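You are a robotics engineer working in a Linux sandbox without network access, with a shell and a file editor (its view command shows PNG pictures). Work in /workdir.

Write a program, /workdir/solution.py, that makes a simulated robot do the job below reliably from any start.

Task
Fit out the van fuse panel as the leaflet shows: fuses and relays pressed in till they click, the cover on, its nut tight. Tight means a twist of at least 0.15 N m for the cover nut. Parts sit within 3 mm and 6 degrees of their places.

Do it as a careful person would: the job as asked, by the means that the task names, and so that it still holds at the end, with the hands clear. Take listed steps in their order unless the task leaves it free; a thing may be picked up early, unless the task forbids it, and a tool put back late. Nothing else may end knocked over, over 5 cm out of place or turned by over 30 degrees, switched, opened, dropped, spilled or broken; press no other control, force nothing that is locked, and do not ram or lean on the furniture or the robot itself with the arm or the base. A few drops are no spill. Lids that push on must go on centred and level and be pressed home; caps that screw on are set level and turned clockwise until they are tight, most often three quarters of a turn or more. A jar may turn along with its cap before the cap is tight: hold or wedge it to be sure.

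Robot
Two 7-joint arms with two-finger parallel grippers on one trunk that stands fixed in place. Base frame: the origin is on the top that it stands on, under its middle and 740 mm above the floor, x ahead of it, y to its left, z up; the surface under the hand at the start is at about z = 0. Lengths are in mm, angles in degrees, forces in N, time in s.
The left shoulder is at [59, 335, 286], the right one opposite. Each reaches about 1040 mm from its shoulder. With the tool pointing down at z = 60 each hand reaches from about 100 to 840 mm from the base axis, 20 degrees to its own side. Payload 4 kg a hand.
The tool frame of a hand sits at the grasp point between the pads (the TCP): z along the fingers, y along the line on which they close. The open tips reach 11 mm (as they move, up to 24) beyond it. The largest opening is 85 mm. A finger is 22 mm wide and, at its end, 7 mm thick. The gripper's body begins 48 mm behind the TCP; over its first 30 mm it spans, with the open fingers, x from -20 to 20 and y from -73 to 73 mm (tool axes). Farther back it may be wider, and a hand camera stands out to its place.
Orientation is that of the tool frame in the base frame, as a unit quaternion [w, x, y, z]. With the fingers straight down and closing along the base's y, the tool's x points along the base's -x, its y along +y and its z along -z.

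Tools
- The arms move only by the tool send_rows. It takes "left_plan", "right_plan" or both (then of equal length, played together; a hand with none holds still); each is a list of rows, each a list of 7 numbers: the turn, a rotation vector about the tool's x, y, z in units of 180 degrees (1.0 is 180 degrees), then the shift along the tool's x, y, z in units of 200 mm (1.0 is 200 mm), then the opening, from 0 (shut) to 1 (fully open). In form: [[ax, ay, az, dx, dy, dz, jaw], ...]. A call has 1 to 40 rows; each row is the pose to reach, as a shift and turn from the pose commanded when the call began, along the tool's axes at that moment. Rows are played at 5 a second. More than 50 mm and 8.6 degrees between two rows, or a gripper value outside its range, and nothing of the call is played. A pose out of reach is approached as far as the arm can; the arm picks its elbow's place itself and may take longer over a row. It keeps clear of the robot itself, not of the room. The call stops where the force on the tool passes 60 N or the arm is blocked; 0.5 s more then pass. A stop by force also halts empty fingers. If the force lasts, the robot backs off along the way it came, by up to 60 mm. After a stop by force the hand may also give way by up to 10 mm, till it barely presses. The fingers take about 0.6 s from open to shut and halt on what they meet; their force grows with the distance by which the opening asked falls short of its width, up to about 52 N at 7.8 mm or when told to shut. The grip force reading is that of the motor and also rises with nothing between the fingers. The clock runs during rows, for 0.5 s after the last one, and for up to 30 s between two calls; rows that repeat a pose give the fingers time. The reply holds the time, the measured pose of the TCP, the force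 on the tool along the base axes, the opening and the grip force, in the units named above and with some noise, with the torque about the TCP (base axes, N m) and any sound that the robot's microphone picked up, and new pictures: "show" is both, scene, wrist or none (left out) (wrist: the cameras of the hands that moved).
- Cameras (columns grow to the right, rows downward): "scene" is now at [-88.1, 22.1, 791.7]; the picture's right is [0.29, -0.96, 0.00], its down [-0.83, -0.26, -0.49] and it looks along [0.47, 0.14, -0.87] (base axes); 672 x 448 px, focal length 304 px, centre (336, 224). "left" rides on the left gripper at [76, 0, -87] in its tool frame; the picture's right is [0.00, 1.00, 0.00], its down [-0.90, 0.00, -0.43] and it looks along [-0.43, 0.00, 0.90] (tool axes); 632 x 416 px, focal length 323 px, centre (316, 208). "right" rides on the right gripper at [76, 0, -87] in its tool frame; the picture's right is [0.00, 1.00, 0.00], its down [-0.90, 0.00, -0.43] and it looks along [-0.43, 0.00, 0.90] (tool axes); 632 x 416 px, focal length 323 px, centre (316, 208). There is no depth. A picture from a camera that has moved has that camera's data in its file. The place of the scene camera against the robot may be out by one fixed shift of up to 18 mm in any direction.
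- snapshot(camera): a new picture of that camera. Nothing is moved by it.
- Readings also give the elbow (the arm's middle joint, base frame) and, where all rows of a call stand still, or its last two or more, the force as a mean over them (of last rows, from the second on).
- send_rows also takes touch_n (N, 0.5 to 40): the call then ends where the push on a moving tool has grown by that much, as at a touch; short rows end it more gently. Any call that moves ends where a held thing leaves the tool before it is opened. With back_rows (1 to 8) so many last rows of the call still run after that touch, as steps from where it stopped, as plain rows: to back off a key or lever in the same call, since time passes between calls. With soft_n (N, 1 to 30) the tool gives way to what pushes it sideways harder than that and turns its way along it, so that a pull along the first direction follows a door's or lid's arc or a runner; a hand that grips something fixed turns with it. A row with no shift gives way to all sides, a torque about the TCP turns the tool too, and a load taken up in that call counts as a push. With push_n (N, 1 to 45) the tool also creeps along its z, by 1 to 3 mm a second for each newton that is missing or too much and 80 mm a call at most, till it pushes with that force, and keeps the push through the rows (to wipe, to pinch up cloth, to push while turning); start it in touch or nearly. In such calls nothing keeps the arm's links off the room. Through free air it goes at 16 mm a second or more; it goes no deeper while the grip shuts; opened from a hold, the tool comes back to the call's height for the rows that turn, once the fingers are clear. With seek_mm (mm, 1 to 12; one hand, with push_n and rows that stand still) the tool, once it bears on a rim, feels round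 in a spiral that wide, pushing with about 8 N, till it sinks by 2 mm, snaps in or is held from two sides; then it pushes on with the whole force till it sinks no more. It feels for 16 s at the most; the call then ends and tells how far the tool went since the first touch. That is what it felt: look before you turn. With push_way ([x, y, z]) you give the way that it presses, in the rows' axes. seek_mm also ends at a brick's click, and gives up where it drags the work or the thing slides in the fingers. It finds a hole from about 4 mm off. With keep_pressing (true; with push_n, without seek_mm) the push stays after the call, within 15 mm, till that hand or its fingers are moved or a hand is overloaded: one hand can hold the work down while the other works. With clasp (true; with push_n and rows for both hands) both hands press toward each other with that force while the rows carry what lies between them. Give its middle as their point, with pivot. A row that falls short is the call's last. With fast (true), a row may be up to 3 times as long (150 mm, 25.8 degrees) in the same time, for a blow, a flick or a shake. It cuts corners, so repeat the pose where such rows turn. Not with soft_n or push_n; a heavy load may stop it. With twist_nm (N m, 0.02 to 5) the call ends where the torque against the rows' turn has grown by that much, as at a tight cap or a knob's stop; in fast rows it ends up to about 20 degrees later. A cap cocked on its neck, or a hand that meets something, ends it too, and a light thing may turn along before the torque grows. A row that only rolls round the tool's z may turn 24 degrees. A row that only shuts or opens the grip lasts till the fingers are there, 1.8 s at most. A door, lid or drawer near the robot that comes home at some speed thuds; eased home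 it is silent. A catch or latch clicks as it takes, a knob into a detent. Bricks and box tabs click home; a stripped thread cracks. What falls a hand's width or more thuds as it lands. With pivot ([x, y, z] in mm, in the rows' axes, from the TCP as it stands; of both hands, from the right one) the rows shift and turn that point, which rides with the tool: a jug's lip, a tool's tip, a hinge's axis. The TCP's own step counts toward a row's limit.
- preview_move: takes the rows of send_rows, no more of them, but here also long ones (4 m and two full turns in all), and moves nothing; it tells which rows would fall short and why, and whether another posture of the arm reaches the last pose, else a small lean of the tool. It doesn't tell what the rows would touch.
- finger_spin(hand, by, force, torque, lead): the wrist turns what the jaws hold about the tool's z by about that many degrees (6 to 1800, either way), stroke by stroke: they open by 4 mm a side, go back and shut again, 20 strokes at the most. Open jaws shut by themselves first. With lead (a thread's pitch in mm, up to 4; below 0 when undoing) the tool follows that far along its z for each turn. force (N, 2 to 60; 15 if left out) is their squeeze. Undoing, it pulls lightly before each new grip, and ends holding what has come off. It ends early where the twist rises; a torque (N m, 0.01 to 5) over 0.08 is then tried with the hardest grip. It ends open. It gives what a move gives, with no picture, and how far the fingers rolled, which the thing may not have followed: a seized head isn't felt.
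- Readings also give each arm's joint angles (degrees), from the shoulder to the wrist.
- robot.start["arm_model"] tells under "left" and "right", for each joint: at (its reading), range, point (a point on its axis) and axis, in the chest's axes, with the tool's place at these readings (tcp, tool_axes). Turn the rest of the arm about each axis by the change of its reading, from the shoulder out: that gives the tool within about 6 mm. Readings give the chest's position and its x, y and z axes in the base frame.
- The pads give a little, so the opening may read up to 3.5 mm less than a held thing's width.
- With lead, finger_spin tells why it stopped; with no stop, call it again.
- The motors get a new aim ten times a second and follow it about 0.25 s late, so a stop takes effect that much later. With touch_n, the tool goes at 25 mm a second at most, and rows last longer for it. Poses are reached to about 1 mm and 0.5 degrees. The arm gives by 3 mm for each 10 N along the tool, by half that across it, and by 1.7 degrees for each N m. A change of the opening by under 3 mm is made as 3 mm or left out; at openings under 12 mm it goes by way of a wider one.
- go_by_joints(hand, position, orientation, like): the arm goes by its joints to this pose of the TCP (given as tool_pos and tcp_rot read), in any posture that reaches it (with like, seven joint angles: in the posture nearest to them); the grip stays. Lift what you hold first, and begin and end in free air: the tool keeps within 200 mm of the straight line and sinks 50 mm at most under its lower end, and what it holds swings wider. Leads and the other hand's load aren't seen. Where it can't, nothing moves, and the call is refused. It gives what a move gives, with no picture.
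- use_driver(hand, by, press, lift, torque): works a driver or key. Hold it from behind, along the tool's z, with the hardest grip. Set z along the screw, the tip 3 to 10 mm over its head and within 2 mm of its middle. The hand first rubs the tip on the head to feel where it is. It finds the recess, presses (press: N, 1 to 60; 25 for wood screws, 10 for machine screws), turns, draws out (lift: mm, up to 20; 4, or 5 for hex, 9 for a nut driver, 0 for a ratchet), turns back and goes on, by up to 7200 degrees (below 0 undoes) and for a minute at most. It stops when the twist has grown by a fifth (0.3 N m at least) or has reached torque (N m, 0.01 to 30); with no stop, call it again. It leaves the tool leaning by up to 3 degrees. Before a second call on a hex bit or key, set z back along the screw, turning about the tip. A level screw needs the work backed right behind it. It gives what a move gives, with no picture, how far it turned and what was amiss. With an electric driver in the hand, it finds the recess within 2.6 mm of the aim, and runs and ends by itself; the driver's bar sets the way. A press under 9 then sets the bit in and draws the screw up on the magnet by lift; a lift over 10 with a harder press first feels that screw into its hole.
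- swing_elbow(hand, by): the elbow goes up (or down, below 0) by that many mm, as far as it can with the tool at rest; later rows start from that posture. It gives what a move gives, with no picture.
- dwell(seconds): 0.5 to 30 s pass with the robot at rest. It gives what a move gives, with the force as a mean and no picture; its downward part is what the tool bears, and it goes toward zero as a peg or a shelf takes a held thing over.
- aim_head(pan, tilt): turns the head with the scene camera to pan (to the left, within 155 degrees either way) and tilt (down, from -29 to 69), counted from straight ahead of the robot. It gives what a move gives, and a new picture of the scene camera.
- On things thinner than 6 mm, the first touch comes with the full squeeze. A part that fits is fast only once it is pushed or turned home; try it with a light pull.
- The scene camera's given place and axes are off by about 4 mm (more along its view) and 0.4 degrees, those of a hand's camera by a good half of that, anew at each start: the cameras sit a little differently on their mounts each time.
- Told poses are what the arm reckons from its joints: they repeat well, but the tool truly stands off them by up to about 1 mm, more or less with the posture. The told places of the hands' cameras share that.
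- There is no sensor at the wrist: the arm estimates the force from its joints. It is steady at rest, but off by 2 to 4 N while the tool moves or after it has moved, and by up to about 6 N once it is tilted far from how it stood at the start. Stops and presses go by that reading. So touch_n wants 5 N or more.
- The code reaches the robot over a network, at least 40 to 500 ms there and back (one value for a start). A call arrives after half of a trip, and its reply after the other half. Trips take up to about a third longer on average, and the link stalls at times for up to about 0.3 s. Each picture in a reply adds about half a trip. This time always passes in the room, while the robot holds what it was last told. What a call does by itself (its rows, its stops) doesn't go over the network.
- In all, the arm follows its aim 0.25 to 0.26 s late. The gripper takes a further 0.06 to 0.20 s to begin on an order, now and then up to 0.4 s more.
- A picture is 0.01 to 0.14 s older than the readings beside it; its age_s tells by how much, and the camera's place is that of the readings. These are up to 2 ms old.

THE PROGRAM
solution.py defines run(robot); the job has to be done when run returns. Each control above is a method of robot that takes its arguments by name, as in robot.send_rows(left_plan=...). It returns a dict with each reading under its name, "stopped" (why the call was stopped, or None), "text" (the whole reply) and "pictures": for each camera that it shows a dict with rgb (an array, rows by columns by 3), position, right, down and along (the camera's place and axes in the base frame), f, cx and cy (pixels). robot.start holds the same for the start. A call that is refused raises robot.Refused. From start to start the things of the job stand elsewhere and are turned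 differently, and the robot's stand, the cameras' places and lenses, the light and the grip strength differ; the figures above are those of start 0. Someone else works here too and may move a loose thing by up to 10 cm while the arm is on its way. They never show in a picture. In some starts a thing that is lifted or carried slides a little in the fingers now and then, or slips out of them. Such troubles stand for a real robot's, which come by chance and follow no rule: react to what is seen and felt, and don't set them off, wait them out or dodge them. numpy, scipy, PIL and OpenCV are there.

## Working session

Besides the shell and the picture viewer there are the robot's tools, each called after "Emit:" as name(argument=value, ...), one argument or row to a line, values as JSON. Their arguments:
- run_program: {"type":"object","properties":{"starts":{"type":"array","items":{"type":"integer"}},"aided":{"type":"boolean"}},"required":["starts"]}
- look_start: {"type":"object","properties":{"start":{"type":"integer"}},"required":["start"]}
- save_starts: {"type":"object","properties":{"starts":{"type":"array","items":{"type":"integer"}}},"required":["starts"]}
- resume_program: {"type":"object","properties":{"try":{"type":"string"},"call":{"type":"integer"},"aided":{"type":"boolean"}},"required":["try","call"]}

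Start 0 reads:
clock: 0.0
left_tool_pos: [463.0, 593.5, 284.5]
left_tcp_rot: [0.0, 0.0, 1.0, 0.0]
left_wrist_force: [0.0, 0.0, 0.0]
left_torque: [0.0, 0.0, 0.0]
left_width: 85.3
left_finger_force: 0.0
left_joint angles: [-15.4, 25.8, 28.3, 79.7, -12.2, 77.5, -136.1]
left_elbow: [238.0, 385.1, 663.1]
right_tool_pos: [373.4, 50.6, 249.1]
right_tcp_rot: [0.0, 0.001, 1.0, 0.0]
right_wrist_force: [0.0, 0.0, 0.0]
right_torque: [0.0, 0.0, 0.0]
right_width: 85.3
right_finger_force: 0.0
right_joint angles: [49.5, 27.6, -1.5, 81.0, 0.7, 71.4, 128.9]
right_elbow: [190.8, -185.1, 659.2]
chest position: [-0.0, -0.0, 285.9]
chest axes: [[1.0, 0.0, 0.0], [0.0, 1.0, 0.0], [0.0, 0.0, 1.0]]
head pan, tilt: [17.0, 60.8]
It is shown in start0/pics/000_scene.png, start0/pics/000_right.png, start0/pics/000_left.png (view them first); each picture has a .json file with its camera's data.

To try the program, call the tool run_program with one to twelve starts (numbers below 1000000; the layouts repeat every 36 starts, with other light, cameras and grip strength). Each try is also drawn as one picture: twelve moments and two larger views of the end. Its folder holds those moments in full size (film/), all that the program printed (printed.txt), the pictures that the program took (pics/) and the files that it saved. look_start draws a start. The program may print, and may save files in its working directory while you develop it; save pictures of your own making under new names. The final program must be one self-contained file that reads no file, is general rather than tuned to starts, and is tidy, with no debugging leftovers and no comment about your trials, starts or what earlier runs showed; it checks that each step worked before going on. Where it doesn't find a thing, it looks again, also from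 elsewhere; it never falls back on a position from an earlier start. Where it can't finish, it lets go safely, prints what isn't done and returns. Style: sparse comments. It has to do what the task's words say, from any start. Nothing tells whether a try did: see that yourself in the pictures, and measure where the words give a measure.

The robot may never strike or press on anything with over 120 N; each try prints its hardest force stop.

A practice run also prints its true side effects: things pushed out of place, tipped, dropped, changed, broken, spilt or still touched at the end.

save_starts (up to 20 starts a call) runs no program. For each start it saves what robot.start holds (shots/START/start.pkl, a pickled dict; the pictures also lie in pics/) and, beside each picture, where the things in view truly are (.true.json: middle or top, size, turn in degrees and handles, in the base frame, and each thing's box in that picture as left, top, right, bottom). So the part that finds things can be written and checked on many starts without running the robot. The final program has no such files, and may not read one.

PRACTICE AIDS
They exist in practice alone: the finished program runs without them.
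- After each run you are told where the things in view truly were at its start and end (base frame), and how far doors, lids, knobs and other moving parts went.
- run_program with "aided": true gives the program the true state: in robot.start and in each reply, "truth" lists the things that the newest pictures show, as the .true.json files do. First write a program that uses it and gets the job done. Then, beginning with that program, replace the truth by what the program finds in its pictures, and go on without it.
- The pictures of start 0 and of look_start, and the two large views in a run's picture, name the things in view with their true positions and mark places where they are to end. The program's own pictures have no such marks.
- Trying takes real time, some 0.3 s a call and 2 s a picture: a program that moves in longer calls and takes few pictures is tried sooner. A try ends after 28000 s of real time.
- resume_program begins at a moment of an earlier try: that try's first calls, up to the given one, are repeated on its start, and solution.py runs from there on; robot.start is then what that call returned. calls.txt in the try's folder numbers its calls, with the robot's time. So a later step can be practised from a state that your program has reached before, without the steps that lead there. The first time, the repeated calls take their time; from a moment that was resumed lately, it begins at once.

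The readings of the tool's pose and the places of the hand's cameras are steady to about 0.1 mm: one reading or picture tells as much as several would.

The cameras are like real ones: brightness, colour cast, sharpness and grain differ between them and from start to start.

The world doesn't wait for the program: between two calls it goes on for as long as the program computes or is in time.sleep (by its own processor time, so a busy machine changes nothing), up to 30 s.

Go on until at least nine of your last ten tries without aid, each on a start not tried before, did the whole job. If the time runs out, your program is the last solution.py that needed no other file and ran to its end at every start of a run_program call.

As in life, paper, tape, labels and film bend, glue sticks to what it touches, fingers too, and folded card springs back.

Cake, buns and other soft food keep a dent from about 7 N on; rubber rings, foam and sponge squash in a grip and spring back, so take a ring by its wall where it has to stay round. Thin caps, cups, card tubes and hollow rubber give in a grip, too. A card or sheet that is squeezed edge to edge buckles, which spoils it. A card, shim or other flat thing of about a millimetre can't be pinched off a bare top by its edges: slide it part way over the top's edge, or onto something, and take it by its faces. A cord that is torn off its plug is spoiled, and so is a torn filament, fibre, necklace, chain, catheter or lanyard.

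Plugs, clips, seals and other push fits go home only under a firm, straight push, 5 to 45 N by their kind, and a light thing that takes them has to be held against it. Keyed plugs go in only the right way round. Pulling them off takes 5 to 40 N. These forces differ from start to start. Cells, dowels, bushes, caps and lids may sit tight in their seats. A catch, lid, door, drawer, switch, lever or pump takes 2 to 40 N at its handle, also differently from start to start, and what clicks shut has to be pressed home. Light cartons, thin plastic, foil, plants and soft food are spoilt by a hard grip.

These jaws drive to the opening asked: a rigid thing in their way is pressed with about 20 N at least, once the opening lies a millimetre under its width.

```bash
cd /workdir; ls -laR . | head -50; cat start0/pics/*.json; nproc; free -g; python3 -c "import sys, numpy, scipy, cv2, PIL; print(sys.version, numpy.__version__, scipy.__version__, cv2.__version__, PIL.__version__)"
```

```text
.:
total 16
drwxr-xr-x  4 agent agent 4096 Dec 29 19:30 .
drwxr-xr-x 22 root  root  4096 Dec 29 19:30 ..
drwxr-xr-x  2 agent agent 4096 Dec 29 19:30 pics
drwxr-xr-x  3 agent agent 4096 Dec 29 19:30 start0

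./pics:
total 8
drwxr-xr-x 2 agent agent 4096 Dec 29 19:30 .
drwxr-xr-x 4 agent agent 4096 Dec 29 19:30 ..

./start0:
total 12
drwxr-xr-x 3 agent agent 4096 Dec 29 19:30 .
drwxr-xr-x 4 agent agent 4096 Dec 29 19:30 ..
drwxr-xr-x 2 agent agent 4096 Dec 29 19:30 pics

./start0/pics:
total 1152
drwxr-xr-x 2 agent agent   4096 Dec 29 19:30 .
drwxr-xr-x 3 agent agent   4096 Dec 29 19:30 ..
-rw-r--r-- 1 agent agent    189 Jan  1  1970 000_left.json
-rw-r--r-- 1 agent agent 316887 Jan  1  1970 000_left.png
-rw-r--r-- 1 agent agent    191 Jan  1  1970 000_right.json
-rw-r--r-- 1 agent agent 382117 Jan  1  1970 000_right.png
-rw-r--r-- 1 agent agent    193 Jan  1  1970 000_scene.json
-rw-r--r-- 1 agent agent 451891 Jan  1  1970 000_scene.png
{"position": [388.5, 594.3, 370.9], "right": [-0.0004, 1.0, 0.0009], "down": [0.9029, -0.0, 0.4299], "along": [0.4299, 0.001, -0.9029], "f": 323.1, "cx": 316.0, "cy": 208.0, "age_s": 0.024}{"position": [298.1, 50.4, 336.4], "right": [0.0017, 1.0, 0.0006], "down": [0.9027, -0.0017, 0.4303], "along": [0.4303, -0.0002, -0.9027], "f": 323.1, "cx": 316.0, "cy": 208.0, "age_s": 0.03}{"position": [-88.1, 22.1, 791.7], "right": [0.293, -0.9561, 0.0], "down": [-0.8342, -0.2556, -0.4886], "along": [0.4671, 0.1431, -0.8725], "f": 303.7, "cx": 336.0, "cy": 224.0, "age_s": 0.025}2
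               total        used        free      shared  buff/cache   available
Mem:               3           0           3           0           0           3
Swap:              0           0           0
3.13.15 (main, Aug  5 2026, 12:25:43) [GCC 15.3.0] 2.3.5 1.16.1 4.12.0 12.3.0
```

View /workdir/start0/pics/000_scene.png

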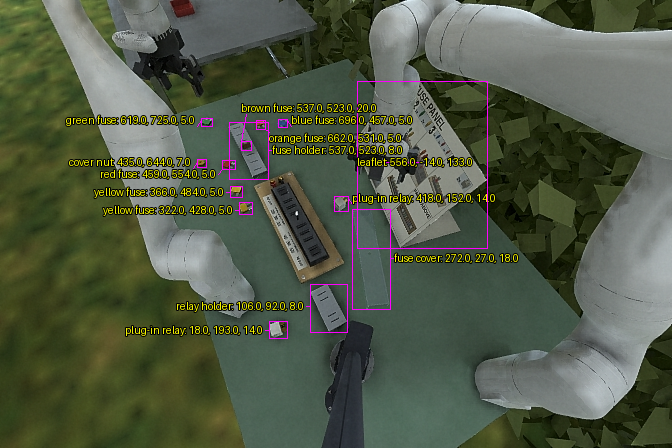

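View /workdir/start0/pics/000_right.png

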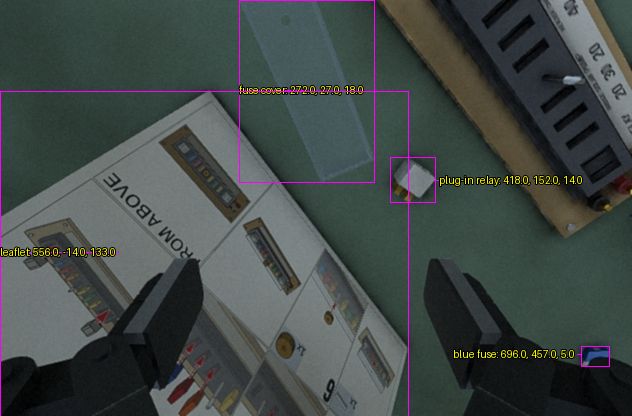

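View /workdir/start0/pics/000_left.png

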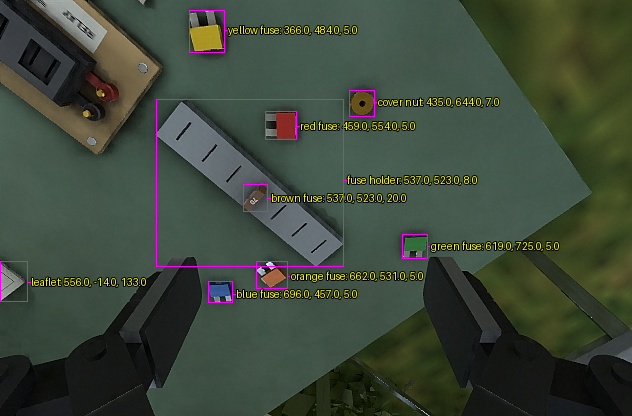

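Emit:
save_starts(
  starts=[0,1,2,3,4,5,6,7,8,9,10,11,12,13,14,15,16,17],
)

```text
shots/0: start.pkl, pics/000_scene.true.json, pics/000_right.true.json, pics/000_left.true.json
shots/1: start.pkl, pics/000_scene.true.json, pics/000_right.true.json, pics/000_left.true.json
shots/2: start.pkl, pics/000_scene.true.json, pics/000_right.true.json, pics/000_left.true.json
shots/3: start.pkl, pics/000_scene.true.json, pics/000_right.true.json, pics/000_left.true.json
shots/4: start.pkl, pics/000_scene.true.json, pics/000_right.true.json, pics/000_left.true.json
shots/5: start.pkl, pics/000_scene.true.json, pics/000_right.true.json, pics/000_left.true.json
shots/6: start.pkl, pics/000_scene.true.json, pics/000_right.true.json, pics/000_left.true.json
shots/7: start.pkl, pics/000_scene.true.json, pics/000_right.true.json, pics/000_left.true.json
shots/8: start.pkl, pics/000_scene.true.json, pics/000_right.true.json, pics/000_left.true.json
shots/9: start.pkl, pics/000_scene.true.json, pics/000_right.true.json, pics/000_left.true.json
shots/10: start.pkl, pics/000_scene.true.json, pics/000_right.true.json, pics/000_left.true.json
shots/11: start.pkl, pics/000_scene.true.json, pics/000_right.true.json, pics/000_left.true.json
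shots/12: start.pkl, pics/000_scene.true.json, pics/000_right.true.json, pics/000_left.true.json
shots/13: start.pkl, pics/000_scene.true.json, pics/000_right.true.json, pics/000_left.true.json
shots/14: start.pkl, pics/000_scene.true.json, pics/000_right.true.json, pics/000_left.true.json
shots/15: start.pkl, pics/000_scene.true.json, pics/000_right.true.json, pics/000_left.true.json
shots/16: start.pkl, pics/000_scene.true.json, pics/000_right.true.json, pics/000_left.true.json
shots/17: start.pkl, pics/000_scene.true.json, pics/000_right.true.json, pics/000_left.true.json
```

Emit:
save_starts(
  starts=[18,19,20,21,22,23,24,25,26,27,28,29,30,31,32,33,34,35],
)

```text
shots/18: start.pkl, pics/000_scene.true.json, pics/000_right.true.json, pics/000_left.true.json
shots/19: start.pkl, pics/000_scene.true.json, pics/000_right.true.json, pics/000_left.true.json
shots/20: start.pkl, pics/000_scene.true.json, pics/000_right.true.json, pics/000_left.true.json
shots/21: start.pkl, pics/000_scene.true.json, pics/000_right.true.json, pics/000_left.true.json
shots/22: start.pkl, pics/000_scene.true.json, pics/000_right.true.json, pics/000_left.true.json
shots/23: start.pkl, pics/000_scene.true.json, pics/000_right.true.json, pics/000_left.true.json
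shots/24: start.pkl, pics/000_scene.true.json, pics/000_right.true.json, pics/000_left.true.json
shots/25: start.pkl, pics/000_scene.true.json, pics/000_right.true.json, pics/000_left.true.json
shots/26: start.pkl, pics/000_scene.true.json, pics/000_right.true.json, pics/000_left.true.json
shots/27: start.pkl, pics/000_scene.true.json, pics/000_right.true.json, pics/000_left.true.json
shots/28: start.pkl, pics/000_scene.true.json, pics/000_right.true.json, pics/000_left.true.json
shots/29: start.pkl, pics/000_scene.true.json, pics/000_right.true.json, pics/000_left.true.json
shots/30: start.pkl, pics/000_scene.true.json, pics/000_right.true.json, pics/000_left.true.json
shots/31: start.pkl, pics/000_scene.true.json, pics/000_right.true.json, pics/000_left.true.json
shots/32: start.pkl, pics/000_scene.true.json, pics/000_right.true.json, pics/000_left.true.json
shots/33: start.pkl, pics/000_scene.true.json, pics/000_right.true.json, pics/000_left.true.json
shots/34: start.pkl, pics/000_scene.true.json, pics/000_right.true.json, pics/000_left.true.json
shots/35: start.pkl, pics/000_scene.true.json, pics/000_right.true.json, pics/000_left.true.json
```

Emit:
look_start(
  start=1,
)

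```text
clock: 0.0
left_tool_pos: [362.8, 96.5, 349.9]
left_tcp_rot: [-0.001, 0.002, 1.0, 0.0]
left_wrist_force: [0.0, 0.0, 0.0]
left_torque: [0.0, 0.0, 0.0]
left_width: 85.2
left_finger_force: 0.0
left_joint angles: [21.0, 10.8, -20.2, 87.3, 3.7, 82.7, 138.8]
left_elbow: [133.9, 307.9, 700.0]
right_tool_pos: [471.8, -269.4, 299.4]
right_tcp_rot: [0.0, 0.002, 1.0, 0.0]
right_wrist_force: [0.0, 0.0, 0.0]
right_torque: [0.0, 0.0, 0.0]
right_width: 85.2
right_finger_force: 0.0
right_joint angles: [-34.7, 29.6, -68.2, 88.1, 27.7, 81.1, 144.7]
right_elbow: [221.2, -453.1, 654.9]
chest position: [0.0, 0.1, 285.8]
chest axes: [[1.0, -0.0004, 0.0], [0.0004, 1.0, 0.0], [0.0, 0.0, 1.0]]
head pan, tilt: [-10.7, 62.2]
pictures: runs/003_start1/pics/000_scene.png, runs/003_start1/pics/000_right.png, runs/003_start1/pics/000_left.png
```

```bash
cd /workdir; ls runs runs/* shots/0 shots/0/pics; cat shots/0/pics/000_scene.true.json; echo; python3 -c "
import pickle
d=pickle.load(open('shots/0/start.pkl','rb'))
for k,v in d.items():
    if k=='pictures':
        for c,p in v.items(): print(c,{a:(b if a!='rgb' else b.shape) for a,b in p.items()})
    else: print(repr(k),v)
"
```

```text
runs:
003_start1

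runs/003_start1:
pics

shots/0:
pics
start.pkl

shots/0/pics:
000_left.json
000_left.png
000_left.true.json
000_right.json
000_right.png
000_right.true.json
000_scene.json
000_scene.png
000_scene.true.json
{"time_s": 0.0, "things": [{"name": "fuse cover", "centre": [272.0, 27.0, 18.0], "size": [280.0, 56.0, 36.0], "yaw": 23.0, "tilt": 0, "foot_top_z": [0.0, 36.0], "box": [352, 209, 390, 309]}, {"name": "yellow fuse", "centre": [366.0, 484.0, 5.0], "size": [9.0, 29.0, 34.0], "yaw": -174.0, "tilt": 90, "foot_top_z": [0.0, 9.0], "box": [230, 186, 242, 197]}, {"name": "green fuse", "centre": [619.0, 725.0, 5.0], "size": [9.0, 29.0, 34.0], "yaw": 1.0, "tilt": 90, "foot_top_z": [0.0, 9.0], "box": [201, 118, 212, 126]}, {"name": "yellow fuse", "centre": [322.0, 428.0, 5.0], "size": [9.0, 29.0, 34.0], "yaw": -40.0, "tilt": 90, "foot_top_z": [0.0, 9.0], "box": [239, 202, 252, 214]}, {"name": "orange fuse", "centre": [662.0, 531.0, 5.0], "size": [9.0, 29.0, 34.0], "yaw": -143.0, "tilt": 90, "foot_top_z": [0.0, 9.0], "box": [256, 120, 265, 129]}, {"name": "red fuse", "centre": [459.0, 554.0, 5.0], "size": [9.0, 29.0, 34.0], "yaw": -91.0, "tilt": 90, "foot_top_z": [0.0, 9.0], "box": [222, 160, 235, 169]}, {"name": "blue fuse", "centre": [696.0, 457.0, 5.0], "size": [9.0, 29.0, 34.0], "yaw": 5.0, "tilt": 90, "foot_top_z": [0.0, 9.0], "box": [278, 119, 287, 127]}, {"name": "plug-in relay", "centre": [418.0, 152.0, 14.0], "size": [28.0, 28.0, 36.0], "yaw": -33.0, "tilt": 90, "foot_top_z": [0.0, 28.0], "box": [334, 196, 348, 211]}, {"name": "plug-in relay", "centre": [18.0, 193.0, 14.0], "size": [28.0, 28.0, 36.0], "yaw": -52.0, "tilt": 90, "foot_top_z": [0.0, 28.0], "box": [269, 321, 287, 338]}, {"name": "cover nut", "centre": [435.0, 644.0, 7.0], "size": [25.0, 25.0, 14.0], "yaw": -64.0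, "tilt": 0, "foot_top_z": [0.0, 14.0], "box": [197, 159, 206, 167]}, {"name": "leaflet", "centre": [556.0, -14.0, 133.0], "size": [420.0, 193.0, 265.0], "yaw": -146.0, "tilt": 0, "foot_top_z": [0.0, 265.0], "box": [357, 81, 487, 248]}, {"name": "brown fuse", "centre": [537.0, 523.0, 20.0], "size": [9.0, 29.0, 34.0], "yaw": -135.0, "tilt": 0, "foot_top_z": [3.0, 37.0], "box": [241, 141, 251, 150]}, {"name": "fuse holder", "centre": [537.0, 523.0, 8.0], "size": [250.0, 50.0, 16.0], "yaw": -135.0, "tilt": 0, "foot_top_z": [0.0, 16.0], "box": [229, 122, 268, 179]}, {"name": "relay holder", "centre": [106.0, 92.0, 8.0], "size": [110.0, 50.0, 16.0], "yaw": -135.0, "tilt": 0, "foot_top_z": [0.0, 16.0], "box": [310, 284, 347, 332]}]}
'stopped' None
'text' clock: 0.0
left_tool_pos: [463.0, 593.5, 284.5]
left_tcp_rot: [0.0, 0.0, 1.0, 0.0]
left_wrist_force: [0.0, 0.0, 0.0]
left_torque: [0.0, 0.0, 0.0]
left_width: 85.3
left_finger_force: 0.0
left_joint angles: [-15.4, 25.8, 28.3, 79.7, -12.2, 77.5, -136.1]
left_elbow: [238.0, 385.1, 663.1]
right_tool_pos: [373.4, 50.6, 249.1]
right_tcp_rot: [0.0, 0.001, 1.0, 0.0]
right_wrist_force: [0.0, 0.0, 0.0]
right_torque: [0.0, 0.0, 0.0]
right_width: 85.3
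right_finger_force: 0.0
right_joint angles: [49.5, 27.6, -1.5, 81.0, 0.7, 71.4, 128.9]
right_elbow: [190.8, -185.1, 659.2]
chest position: [-0.0, -0.0, 285.9]
chest axes: [[1.0, 0.0, 0.0], [0.0, 1.0, 0.0], [0.0, 0.0, 1.0]]
head pan, tilt: [17.0, 60.8]
'clock' 0.0
'left_tool_pos' [463.0, 593.5, 284.5]
'left_tcp_rot' [0.0, 0.0, 1.0, 0.0]
'left_wrist_force' [0.0, 0.0, 0.0]
'left_torque' [0.0, 0.0, 0.0]
'left_width' 85.3
'left_finger_force' 0.0
'left_joint angles' [-15.4, 25.8, 28.3, 79.7, -12.2, 77.5, -136.1]
'left_elbow' [238.0, 385.1, 663.1]
'right_tool_pos' [373.4, 50.6, 249.1]
'right_tcp_rot' [0.0, 0.001, 1.0, 0.0]
'right_wrist_force' [0.0, 0.0, 0.0]
'right_torque' [0.0, 0.0, 0.0]
'right_width' 85.3
'right_finger_force' 0.0
'right_joint angles' [49.5, 27.6, -1.5, 81.0, 0.7, 71.4, 128.9]
'right_elbow' [190.8, -185.1, 659.2]
'chest position' [-0.0, -0.0, 285.9]
'chest axes' [[1.0, 0.0, 0.0], [0.0, 1.0, 0.0], [0.0, 0.0, 1.0]]
'head pan, tilt' [17.0, 60.8]
scene {'position': array([-88.1,  22.1, 791.7]), 'right': array([ 0.293 , -0.9561,  0.    ]), 'down': array([-0.8342, -0.2556, -0.4886]), 'along': array([ 0.4671,  0.1431, -0.8725]), 'f': 303.7, 'cx': 336.0, 'cy': 224.0, 'age_s': 0.025, 'rgb': (448, 672, 3)}
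right {'position': array([298.1,  50.4, 336.4]), 'right': array([1.7e-03, 1.0e+00, 6.0e-04]), 'down': array([ 0.9027, -0.0017,  0.4303]), 'along': array([ 4.303e-01, -2.000e-04, -9.027e-01]), 'f': 323.1, 'cx': 316.0, 'cy': 208.0, 'age_s': 0.03, 'rgb': (416, 632, 3)}
left {'position': array([388.5, 594.3, 370.9]), 'right': array([-4.e-04,  1.e+00,  9.e-04]), 'down': array([ 0.9029, -0.    ,  0.4299]), 'along': array([ 0.4299,  0.001 , -0.9029]), 'f': 323.1, 'cx': 316.0, 'cy': 208.0, 'age_s': 0.024, 'rgb': (416, 632, 3)}
'arm_model' {'left': {'at': [-15.38, 25.81, 28.31, 79.73, -12.18, 77.46, -136.1], 'range': [[-175.0, 175.0], [-126.0, 126.0], [-175.0, 175.0], [2.0, 145.0], [-175.0, 175.0], [-117.0, 117.0], [-175.0, 175.0]], 'point': [[60.0, 330.0, -128.3], [58.6, 335.2, 0.0], [145.2, 365.6, 189.4], [237.7, 385.2, 377.5], [388.3, 521.7, 331.0], [462.9, 593.3, 308.0], [463.0, 593.3, 140.6]], 'axis': [[0.0, 0.0, -1.0], [-0.2652, 0.9642, 0.0], [0.4198, 0.1155, 0.9002], [-0.6451, 0.7357, 0.2065], [0.7031, 0.6773, -0.2168], [-0.6937, 0.7203, 0.0006], [-0.0002, 0.0006, -1.0]], 'slides': [False, False, False, False, False, False, False], 'tcp': [463.0, 593.4, -1.5], 'tool_axes': [[-1.0, -0.0004, 0.0002], [-0.0004, 1.0, 0.0006], [-0.0002, 0.0006, -1.0]]}, 'right': {'at': [49.45, 27.62, -1.5, 80.96, 0.74, 71.4, 128.88], 'range': [[-175.0, 175.0], [-126.0, 126.0], [-175.0, 175.0], [2.0, 145.0], [-175.0, 175.0], [-117.0, 117.0], [-175.0, 175.0]], 'point': [[60.0, -330.0, -128.3], [64.1, -333.5, 0.0], [132.3, -263.5, 186.4], [190.8, -185.4, 372.9], [310.2, -27.8, 306.6], [373.2, 50.4, 272.9], [373.1, 50.6, 105.4]], 'axis': [[0.0, 0.0, 1.0], [-0.7599, 0.6501, 0.0], [-0.3014, -0.3523, -0.886], [-0.7747, 0.6322, 0.0122], [-0.5963, -0.7369, 0.3184], [-0.7774, 0.629, -0.0001], [-0.0004, -0.0003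, 1.0]], 'slides': [False, False, False, False, False, False, False], 'tcp': [373.2, 50.6, -36.6], 'tool_axes': [[-1.0, 0.0017, -0.0004], [0.0017, 1.0, 0.0003], [0.0004, 0.0003, -1.0]]}}
```

View /workdir/runs/003_start1/pics/000_scene.png

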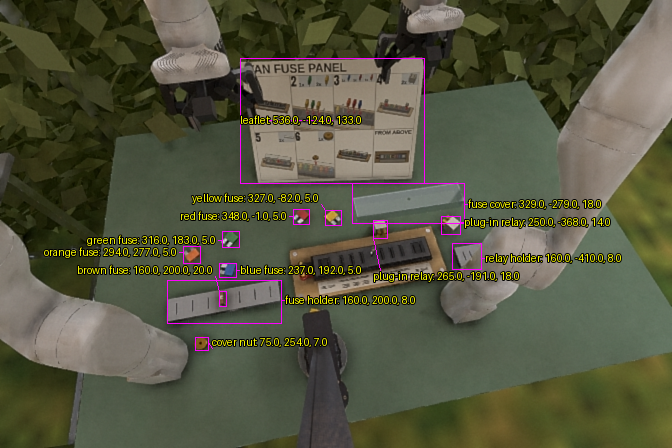

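```bash
cd /workdir; mkdir -p dev view; cat > dev/mont.py <<'E'
import sys,cv2,numpy as np
def montage(ims,cols,labels=None):
    h=max(i.shape[0] for i in ims);w=max(i.shape[1] for i in ims)
    rows=(len(ims)+cols-1)//cols
    M=np.zeros((rows*h,cols*w,3),np.uint8)
    for k,i in enumerate(ims):
        r,c=divmod(k,cols);M[r*h:r*h+i.shape[0],c*w:c*w+i.shape[1]]=i
        if labels: cv2.putText(M,str(labels[k]),(c*w+5,r*h+22),0,0.7,(0,255,255),2)
    return M
E
python3 -c "
import sys;sys.path.insert(0,'dev')
from mont import *
for g in range(6):
    ims=[cv2.imread(f'shots/{s}/pics/000_scene.png') for s in range(g*6,g*6+6)]
    cv2.imwrite(f'view/m{g}.png',montage(ims,3,list(range(g*6,g*6+6))))
"
python3 - <<'E'
import json
for s in range(36):
    T={}
    for c in ['scene','left','right']:
        for t in json.load(open(f'/workdir/shots/{s}/pics/000_{c}.true.json'))['things']:
            T[(t['name'],tuple(t['centre']))]=t
    print(s,' | '.join(f"{t['name'].replace(' fuse','').replace('plug-in ','')} {int(t['centre'][0])},{int(t['centre'][1])},{int(t['centre'][2])} y{int(t['yaw'])} t{t['tilt']}" for t in T.values()))
E
```

```text
0 fuse cover 272,27,18 y23 t0 | yellow 366,484,5 y-174 t90 | green 619,725,5 y1 t90 | yellow 322,428,5 y-40 t90 | orange 662,531,5 y-143 t90 | red 459,554,5 y-91 t90 | blue 696,457,5 y5 t90 | relay 418,152,14 y-33 t90 | relay 18,193,14 y-52 t90 | cover nut 435,644,7 y-64 t0 | leaflet 556,-14,133 y-146 t0 | brown 537,523,20 y-135 t0 | fuse holder 537,523,8 y-135 t0 | relay holder 106,92,8 y-135 t0
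1 fuse cover 329,-279,18 y-91 t0 | yellow 327,-82,5 y-147 t90 | green 316,183,5 y134 t90 | orange 294,277,5 y33 t90 | red 348,-1,5 y127 t90 | blue 237,192,5 y70 t90 | relay 265,-191,18 y1 t105 | relay 250,-368,14 y32 t90 | cover nut 75,254,7 y-40 t0 | leaflet 536,-124,133 y-99 t0 | brown 160,200,20 y-90 t0 | fuse holder 160,200,8 y-90 t0 | relay holder 160,-410,8 y-90 t0
2 fuse cover 201,-12,18 y-129 t0 | yellow 721,441,5 y-166 t90 | green 653,372,5 y142 t90 | yellow 515,683,5 y132 t90 | orange 303,409,5 y174 t90 | red 577,358,5 y-2 t90 | blue 652,548,5 y-18 t90 | relay 65,203,14 y148 t90 | relay 159,276,14 y-80 t90 | cover nut 477,244,7 y-144 t0 | brown 537,523,20 y-135 t0 | leaflet 679,105,133 y-129 t0 | fuse holder 537,523,8 y-135 t0 | relay holder 106,92,8 y-135 t0
3 fuse cover 336,-214,18 y110 t0 | green 293,184,5 y-173 t90 | yellow 69,-61,5 y3 t90 | orange 407,178,5 y135 t90 | red 326,27,5 y119 t90 | blue 392,24,5 y-134 t90 | relay 221,-321,14 y-167 t90 | cover nut 227,182,7 y-46 t0 | leaflet 581,-92,133 y-97 t0 | brown 160,300,20 y-90 t0 | relay holder 160,-310,8 y-90 t0 | fuse holder 160,300,8 y-90 t0
4 fuse cover 467,124,18 y-134 t0 | yellow 421,236,5 y142 t90 | green 711,482,5 y-125 t90 | yellow 525,334,5 y-130 t90 | orange 625,293,5 y38 t90 | red 736,587,5 y129 t90 | blue 578,450,5 y40 t90 | relay 193,290,14 y158 t90 | relay 322,136,14 y-32 t90 | cover nut 624,725,7 y-91 t0 | brown 537,523,20 y-135 t0 | fuse holder 537,523,8 y-135 t0 | leaflet 649,25,133 y-131 t0 | relay holder 106,92,8 y-135 t0
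5 fuse cover 298,-140,18 y15 t0 | yellow 832,162,5 y116 t90 | green 761,-40,5 y-18 t90 | yellow 567,195,5 y-165 t90 | orange 390,286,5 y162 t90 | red 256,198,5 y-33 t90 | blue 547,-34,5 y-20 t90 | relay 76,-115,14 y96 t90 | relay 2,235,14 y96 t90 | cover nut 613,-75,7 y89 t0 | leaflet 412,-344,133 y180 t0 | brown 650,90,20 y-180 t0 | fuse holder 650,90,8 y-180 t0
6 fuse cover 362,-155,18 y95 t0 | yellow 115,-35,5 y95 t90 | green 445,10,5 y-36 t90 | yellow 411,276,5 y132 t90 | orange 316,299,5 y-92 t90 | red 272,63,5 y-122 t90 | blue 284,135,5 y145 t90 | relay 286,-565,14 y-160 t90 | relay 371,-378,14 y-166 t90 | cover nut 450,125,7 y-73 t0 | leaflet 611,-103,133 y-90 t0 | brown 210,150,20 y-90 t0 | fuse holder 210,150,8 y-90 t0
7 fuse cover 259,-63,18 y169 t0 | yellow 713,195,5 y111 t90 | green 780,168,5 y74 t90 | yellow 735,-124,5 y26 t90 | orange 606,180,5 y-63 t90 | red 316,182,5 y85 t90 | blue 468,189,5 y18 t90 | relay 242,207,14 y78 t90 | relay 178,204,14 y-144 t90 | cover nut 576,-86,7 y-94 t0 | leaflet 366,-330,133 y-175 t0 | brown 650,90,20 y-180 t0 | fuse holder 650,90,8 y-180 t0
8 fuse cover 292,-193,18 y-88 t0 | yellow 331,172,5 y-174 t90 | green 309,30,5 y-85 t90 | yellow 57,-175,5 y-32 t90 | orange 290,113,5 y151 t90 | red 38,101,5 y-86 t90 | blue 100,-105,5 y158 t90 | relay 82,-517,14 y132 t90 | relay 371,-400,14 y-9 t90 | cover nut 374,5,7 y-62 t0 | leaflet 538,-26,133 y-85 t0 | relay holder 160,-410,8 y-90 t0
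9 fuse cover 342,3,18 y50 t0 | yellow 554,669,5 y87 t90 | green 639,377,5 y170 t90 | yellow 343,164,5 y159 t90 | orange 523,292,5 y-121 t90 | red 256,424,5 y131 t90 | blue 420,442,5 y-37 t90 | relay 249,43,14 y39 t90 | relay 160,3,14 y-55 t90 | cover nut 469,157,7 y171 t0 | brown 537,523,20 y-135 t0 | fuse holder 537,523,8 y-135 t0 | leaflet 564,-1,133 y-133 t0 | relay holder 106,92,8 y-135 t0
10 fuse cover 399,-328,18 y-78 t0 | yellow 354,12,5 y41 t90 | green 280,92,5 y54 t90 | yellow 374,-148,5 y-97 t90 | orange 297,265,5 y-4 t90 | red 109,8,5 y-11 t90 | blue 87,118,5 y-79 t90 | relay 254,-364,14 y15 t90 | relay 148,-131,14 y159 t90 | cover nut 365,72,7 y112 t0 | leaflet 617,-146,133 y-86 t0 | brown 210,200,20 y-90 t0 | fuse holder 210,200,8 y-90 t0 | relay holder 210,-410,8 y-90 t0
11 fuse cover 411,-454,18 y-108 t0 | yellow 353,285,5 y136 t90 | green 62,105,5 y68 t90 | yellow 370,-193,5 y-2 t90 | orange 248,282,5 y-70 t90 | red 432,-133,5 y32 t90 | blue 148,106,5 y111 t90 | relay 132,-240,14 y172 t90 | cover nut 117,-129,7 y137 t0 | leaflet 626,-157,133 y-94 t0 | brown 210,100,20 y-90 t0
12 fuse cover 405,168,18 y38 t0 | yellow 244,417,5 y-23 t90 | green 346,522,5 y-111 t90 | yellow 587,329,5 y7 t90 | orange 516,726,5 y-11 t90 | red 654,513,5 y-9 t90 | blue 304,386,5 y-162 t90 | relay 230,341,14 y-148 t90 | relay 222,33,14 y142 t90 | cover nut 564,215,7 y-42 t0 | brown 537,523,20 y-135 t0 | fuse holder 537,523,8 y-135 t0 | leaflet 627,36,133 y-132 t0 | relay holder 106,92,8 y-135 t0
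13 fuse cover 362,66,18 y-137 t0 | yellow 532,365,5 y-171 t90 | green 676,710,5 y-58 t90 | yellow 636,397,5 y12 t90 | orange 663,509,5 y64 t90 | red 606,490,5 y46 t90 | blue 405,516,5 y-122 t90 | relay 135,246,14 y-48 t90 | relay 206,283,14 y38 t90 | cover nut 593,306,7 y-151 t0 | leaflet 532,-27,133 y-133 t0 | brown 537,523,20 y-135 t0 | relay holder 106,92,8 y-135 t0 | fuse holder 537,523,8 y-135 t0
14 fuse cover 453,188,18 y-138 t0 | yellow 309,392,5 y6 t90 | green 598,723,5 y-3 t90 | yellow 576,350,5 y84 t90 | orange 341,476,5 y-46 t90 | red 229,383,5 y165 t90 | blue 485,579,5 y106 t90 | relay 237,10,14 y-54 t90 | relay 176,253,14 y27 t90 | cover nut 625,449,7 y-125 t0 | brown 537,523,20 y-135 t0 | fuse holder 537,523,8 y-135 t0 | leaflet 646,104,133 y-128 t0 | relay holder 106,92,8 y-135 t0
15 fuse cover 364,89,18 y-152 t0 | yellow 707,633,5 y-176 t90 | green 402,622,5 y112 t90 | yellow 309,432,5 y-65 t90 | orange 427,531,5 y-124 t90 | red 505,208,5 y-97 t90 | blue 592,253,5 y-167 t90 | relay 111,227,14 y-153 t90 | relay 173,-32,14 y-134 t90 | cover nut 203,271,7 y-7 t0 | leaflet 605,-18,133 y-137 t0 | brown 537,523,20 y-135 t0 | fuse holder 537,523,8 y-135 t0
16 fuse cover 347,-285,18 y-88 t0 | yellow 282,-8,5 y-105 t90 | green 269,203,5 y-135 t90 | yellow 337,-1,5 y21 t90 | orange 315,111,5 y28 t90 | red 372,151,5 y91 t90 | blue 273,-132,5 y-1 t90 | relay 243,-494,14 y43 t90 | relay 250,-357,14 y-158 t90 | cover nut -11,-83,7 y49 t0 | leaflet 581,-102,133 y-95 t0
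17 fuse cover 395,-328,18 y-120 t0 | yellow 408,245,5 y-175 t90 | green 118,153,5 y83 t90 | yellow 394,96,5 y-23 t90 | orange 401,166,5 y-99 t90 | red 401,-80,5 y-179 t90 | blue 321,201,5 y107 t90 | relay 269,-407,14 y-88 t90 | relay -15,-387,14 y-168 t90 | cover nut 89,212,7 y36 t0 | leaflet 631,-154,133 y-91 t0 | relay holder 210,-460,8 y-90 t0 | brown 210,150,20 y-90 t0
18 fuse cover 430,-356,18 y68 t0 | yellow 414,-53,5 y-10 t90 | green 307,167,5 y-118 t90 | yellow 116,235,5 y83 t90 | orange 323,260,5 y-1 t90 | red 123,166,5 y124 t90 | blue 292,47,5 y-146 t90 | relay 125,-144,14 y-63 t90 | relay 285,-439,14 y-45 t90 | cover nut 27,224,7 y80 t0 | leaflet 631,-158,133 y-90 t0 | brown 210,150,20 y-90 t0
19 fuse cover 383,-260,18 y108 t0 | yellow 359,81,5 y-22 t90 | green 342,227,5 y107 t90 | yellow 147,-53,5 y20 t90 | orange 144,29,5 y62 t90 | red 355,-27,5 y102 t90 | blue 43,72,5 y-14 t90 | relay 309,-514,14 y-14 t90 | cover nut 392,169,7 y-180 t0 | leaflet 636,-268,133 y-94 t0 | relay holder 210,-460,8 y-90 t0
20 fuse cover 373,-355,18 y76 t0 | yellow 394,2,5 y-8 t90 | green 102,245,5 y31 t90 | yellow 445,147,5 y114 t90 | orange 281,111,5 y78 t90 | red 342,130,5 y25 t90 | blue 403,-100,5 y-34 t90 | relay 114,-115,14 y2 t90 | cover nut 323,246,7 y-129 t0 | leaflet 643,-167,133 y-93 t0 | relay holder 210,-460,8 y-90 t0 | brown 210,150,20 y-90 t0
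21 fuse cover 341,101,18 y-158 t0 | yellow 276,405,5 y-113 t90 | green 680,531,5 y-164 t90 | yellow 458,263,5 y180 t90 | orange 617,707,5 y77 t90 | red 426,534,5 y38 t90 | blue 546,307,5 y131 t90 | relay 152,310,14 y105 t90 | relay 2,119,14 y-54 t90 | cover nut 517,366,7 y159 t0 | brown 537,523,20 y-135 t0 | fuse holder 537,523,8 y-135 t0 | leaflet 626,18,133 y-134 t0 | relay holder 106,92,8 y-135 t0
22 fuse cover 357,-332,18 y-88 t0 | yellow 131,-59,17 y105 t9 | green 332,56,5 y-30 t90 | yellow 310,117,5 y-42 t90 | orange 362,-137,5 y-12 t90 | red 291,279,5 y-56 t90 | blue 225,-35,5 y-135 t90 | relay -23,-448,14 y-179 t90 | relay 61,-577,14 y66 t90 | cover nut 238,60,7 y159 t0 | leaflet 572,-319,133 y-88 t0
23 fuse cover 403,-364,18 y94 t0 | yellow 51,-151,5 y-27 t90 | green 144,8,5 y-168 t90 | yellow 60,-224,5 y88 t90 | orange 11,143,5 y102 t90 | red 452,-8,5 y-81 t90 | blue 118,239,5 y169 t90 | relay 323,-391,14 y174 t90 | relay 286,-496,14 y45 t90 | cover nut 341,26,7 y-146 t0 | relay holder 210,-460,8 y-90 t0 | leaflet 601,-288,133 y-82 t0
24 fuse cover 243,125,18 y57 t0 | yellow 335,619,5 y-38 t90 | green 588,432,5 y-74 t90 | yellow 362,315,5 y-97 t90 | orange 598,612,5 y-70 t90 | red 412,210,5 y47 t90 | relay -45,268,14 y-156 t90 | relay 55,84,14 y-166 t90 | cover nut 491,366,7 y17 t0 | leaflet 512,32,133 y-137 t0 | brown 467,594,20 y-135 t0 | fuse holder 467,594,8 y-135 t0
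25 fuse cover 378,128,18 y44 t0 | green 629,358,5 y139 t90 | yellow 383,459,5 y60 t90 | orange 344,568,5 y63 t90 | red 547,389,5 y65 t90 | blue 330,418,5 y89 t90 | relay 53,201,14 y-47 t90 | relay 209,100,18 y-129 t105 | cover nut 549,205,7 y109 t0 | brown 537,523,20 y-135 t0 | fuse holder 537,523,8 y-135 t0 | leaflet 633,4,133 y-138 t0 | relay holder 106,92,8 y-135 t0
26 fuse cover 327,-286,18 y97 t0 | yellow 357,-74,5 y-101 t90 | green 27,-118,5 y-157 t90 | yellow 231,83,5 y-148 t90 | orange 57,213,5 y-92 t90 | red 85,-81,5 y11 t90 | blue 417,97,5 y122 t90 | relay 301,-546,14 y48 t90 | relay 278,-472,14 y-14 t90 | cover nut 280,18,7 y13 t0 | leaflet 569,-321,133 y-80 t0
27 fuse cover 393,76,18 y-139 t0 | green 614,484,5 y114 t90 | yellow 314,439,5 y-19 t90 | orange 478,652,5 y61 t90 | red 708,392,5 y9 t90 | blue 374,646,5 y-20 t90 | relay 301,364,14 y-107 t90 | relay 27,198,14 y-75 t90 | cover nut 436,238,7 y4 t0 | leaflet 684,77,133 y-132 t0 | relay holder 106,92,8 y-135 t0 | brown 537,523,20 y-135 t0 | fuse holder 537,523,8 y-135 t0
28 fuse cover 371,-397,18 y-79 t0 | yellow 54,-249,5 y12 t90 | green 312,156,5 y-63 t90 | yellow 434,-116,5 y-62 t90 | orange 64,97,5 y-76 t90 | red 260,59,5 y5 t90 | blue 276,262,5 y139 t90 | relay 279,-487,14 y-5 t90 | relay -2,-462,14 y-3 t90 | cover nut 230,-29,7 y99 t0 | leaflet 591,-203,133 y-91 t0
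29 fuse cover 392,330,18 y-92 t0 | yellow 241,405,5 y71 t90 | green 312,541,5 y-148 t90 | yellow 106,215,5 y62 t90 | orange 322,411,5 y-155 t90 | red 314,216,5 y-142 t90 | blue 307,290,5 y-165 t90 | relay 69,84,14 y-58 t90 | relay 28,-219,14 y-14 t90 | cover nut 303,486,7 y6 t0 | leaflet 573,58,133 y-83 t0 | relay holder 160,-110,8 y-90 t0 | fuse holder 160,500,8 y-90 t0
30 fuse cover 436,-283,18 y84 t0 | yellow 87,-92,5 y-66 t90 | green 322,-95,5 y93 t90 | yellow 99,191,5 y-19 t90 | orange 271,164,5 y161 t90 | red 357,140,5 y-49 t90 | blue 317,67,5 y-18 t90 | relay 347,-388,14 y-94 t90 | cover nut 160,43,7 y-162 t0 | leaflet 628,-101,133 y-84 t0 | relay holder 210,-410,8 y-90 t0 | brown 210,200,20 y-90 t0
31 fuse cover 378,-443,18 y-89 t0 | yellow 292,-34,5 y92 t90 | green 52,180,5 y-130 t90 | yellow 150,265,5 y-153 t90 | orange 60,145,5 y-57 t90 | red 365,168,5 y111 t90 | blue 296,123,5 y14 t90 | relay 28,-570,14 y-8 t90 | relay 285,-448,14 y51 t90 | cover nut 121,-261,7 y-86 t0 | leaflet 649,-185,133 y-91 t0 | relay holder 210,-510,8 y-90 t0
32 fuse cover 493,-84,18 y7 t0 | yellow 848,-4,5 y152 t90 | green 499,222,5 y-135 t90 | yellow 552,25,5 y122 t90 | orange 756,166,5 y-21 t90 | red 715,-38,5 y110 t90 | blue 832,62,5 y143 t90 | relay 249,-144,14 y-150 t90 | relay 179,254,14 y-30 t90 | cover nut 413,187,7 y-80 t0
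33 fuse cover 333,57,18 y-148 t0 | yellow 644,418,5 y-67 t90 | green 565,244,5 y-11 t90 | yellow 326,495,5 y35 t90 | orange 263,530,5 y43 t90 | red 235,397,5 y-156 t90 | blue 494,390,5 y-62 t90 | relay -42,84,14 y178 t90 | relay 121,269,14 y-70 t90 | cover nut 566,675,7 y96 t0 | brown 537,523,20 y-135 t0 | leaflet 620,15,133 y-134 t0 | fuse holder 537,523,8 y-135 t0 | relay holder 106,92,8 y-135 t0
34 fuse cover 379,-185,18 y103 t0 | yellow 276,-45,5 y36 t90 | green 112,152,5 y-112 t90 | yellow 7,-95,5 y-59 t90 | orange 16,119,5 y77 t90 | red 330,224,5 y134 t90 | blue 15,199,5 y-84 t90 | relay 275,-269,14 y76 t90 | relay 294,-376,14 y-89 t90 | cover nut 274,44,7 y-32 t0 | leaflet 560,-179,133 y-88 t0
35 fuse cover 327,-243,18 y-90 t0 | yellow -33,-107,5 y-104 t90 | green 15,165,5 y6 t90 | yellow 73,226,5 y162 t90 | orange 236,8,5 y164 t90 | red 303,-56,5 y-171 t90 | blue 243,69,5 y-149 t90 | relay 283,-452,14 y35 t90 | relay 221,-427,14 y-127 t90 | cover nut -48,155,7 y-25 t0 | leaflet 527,-41,133 y-76 t0
```

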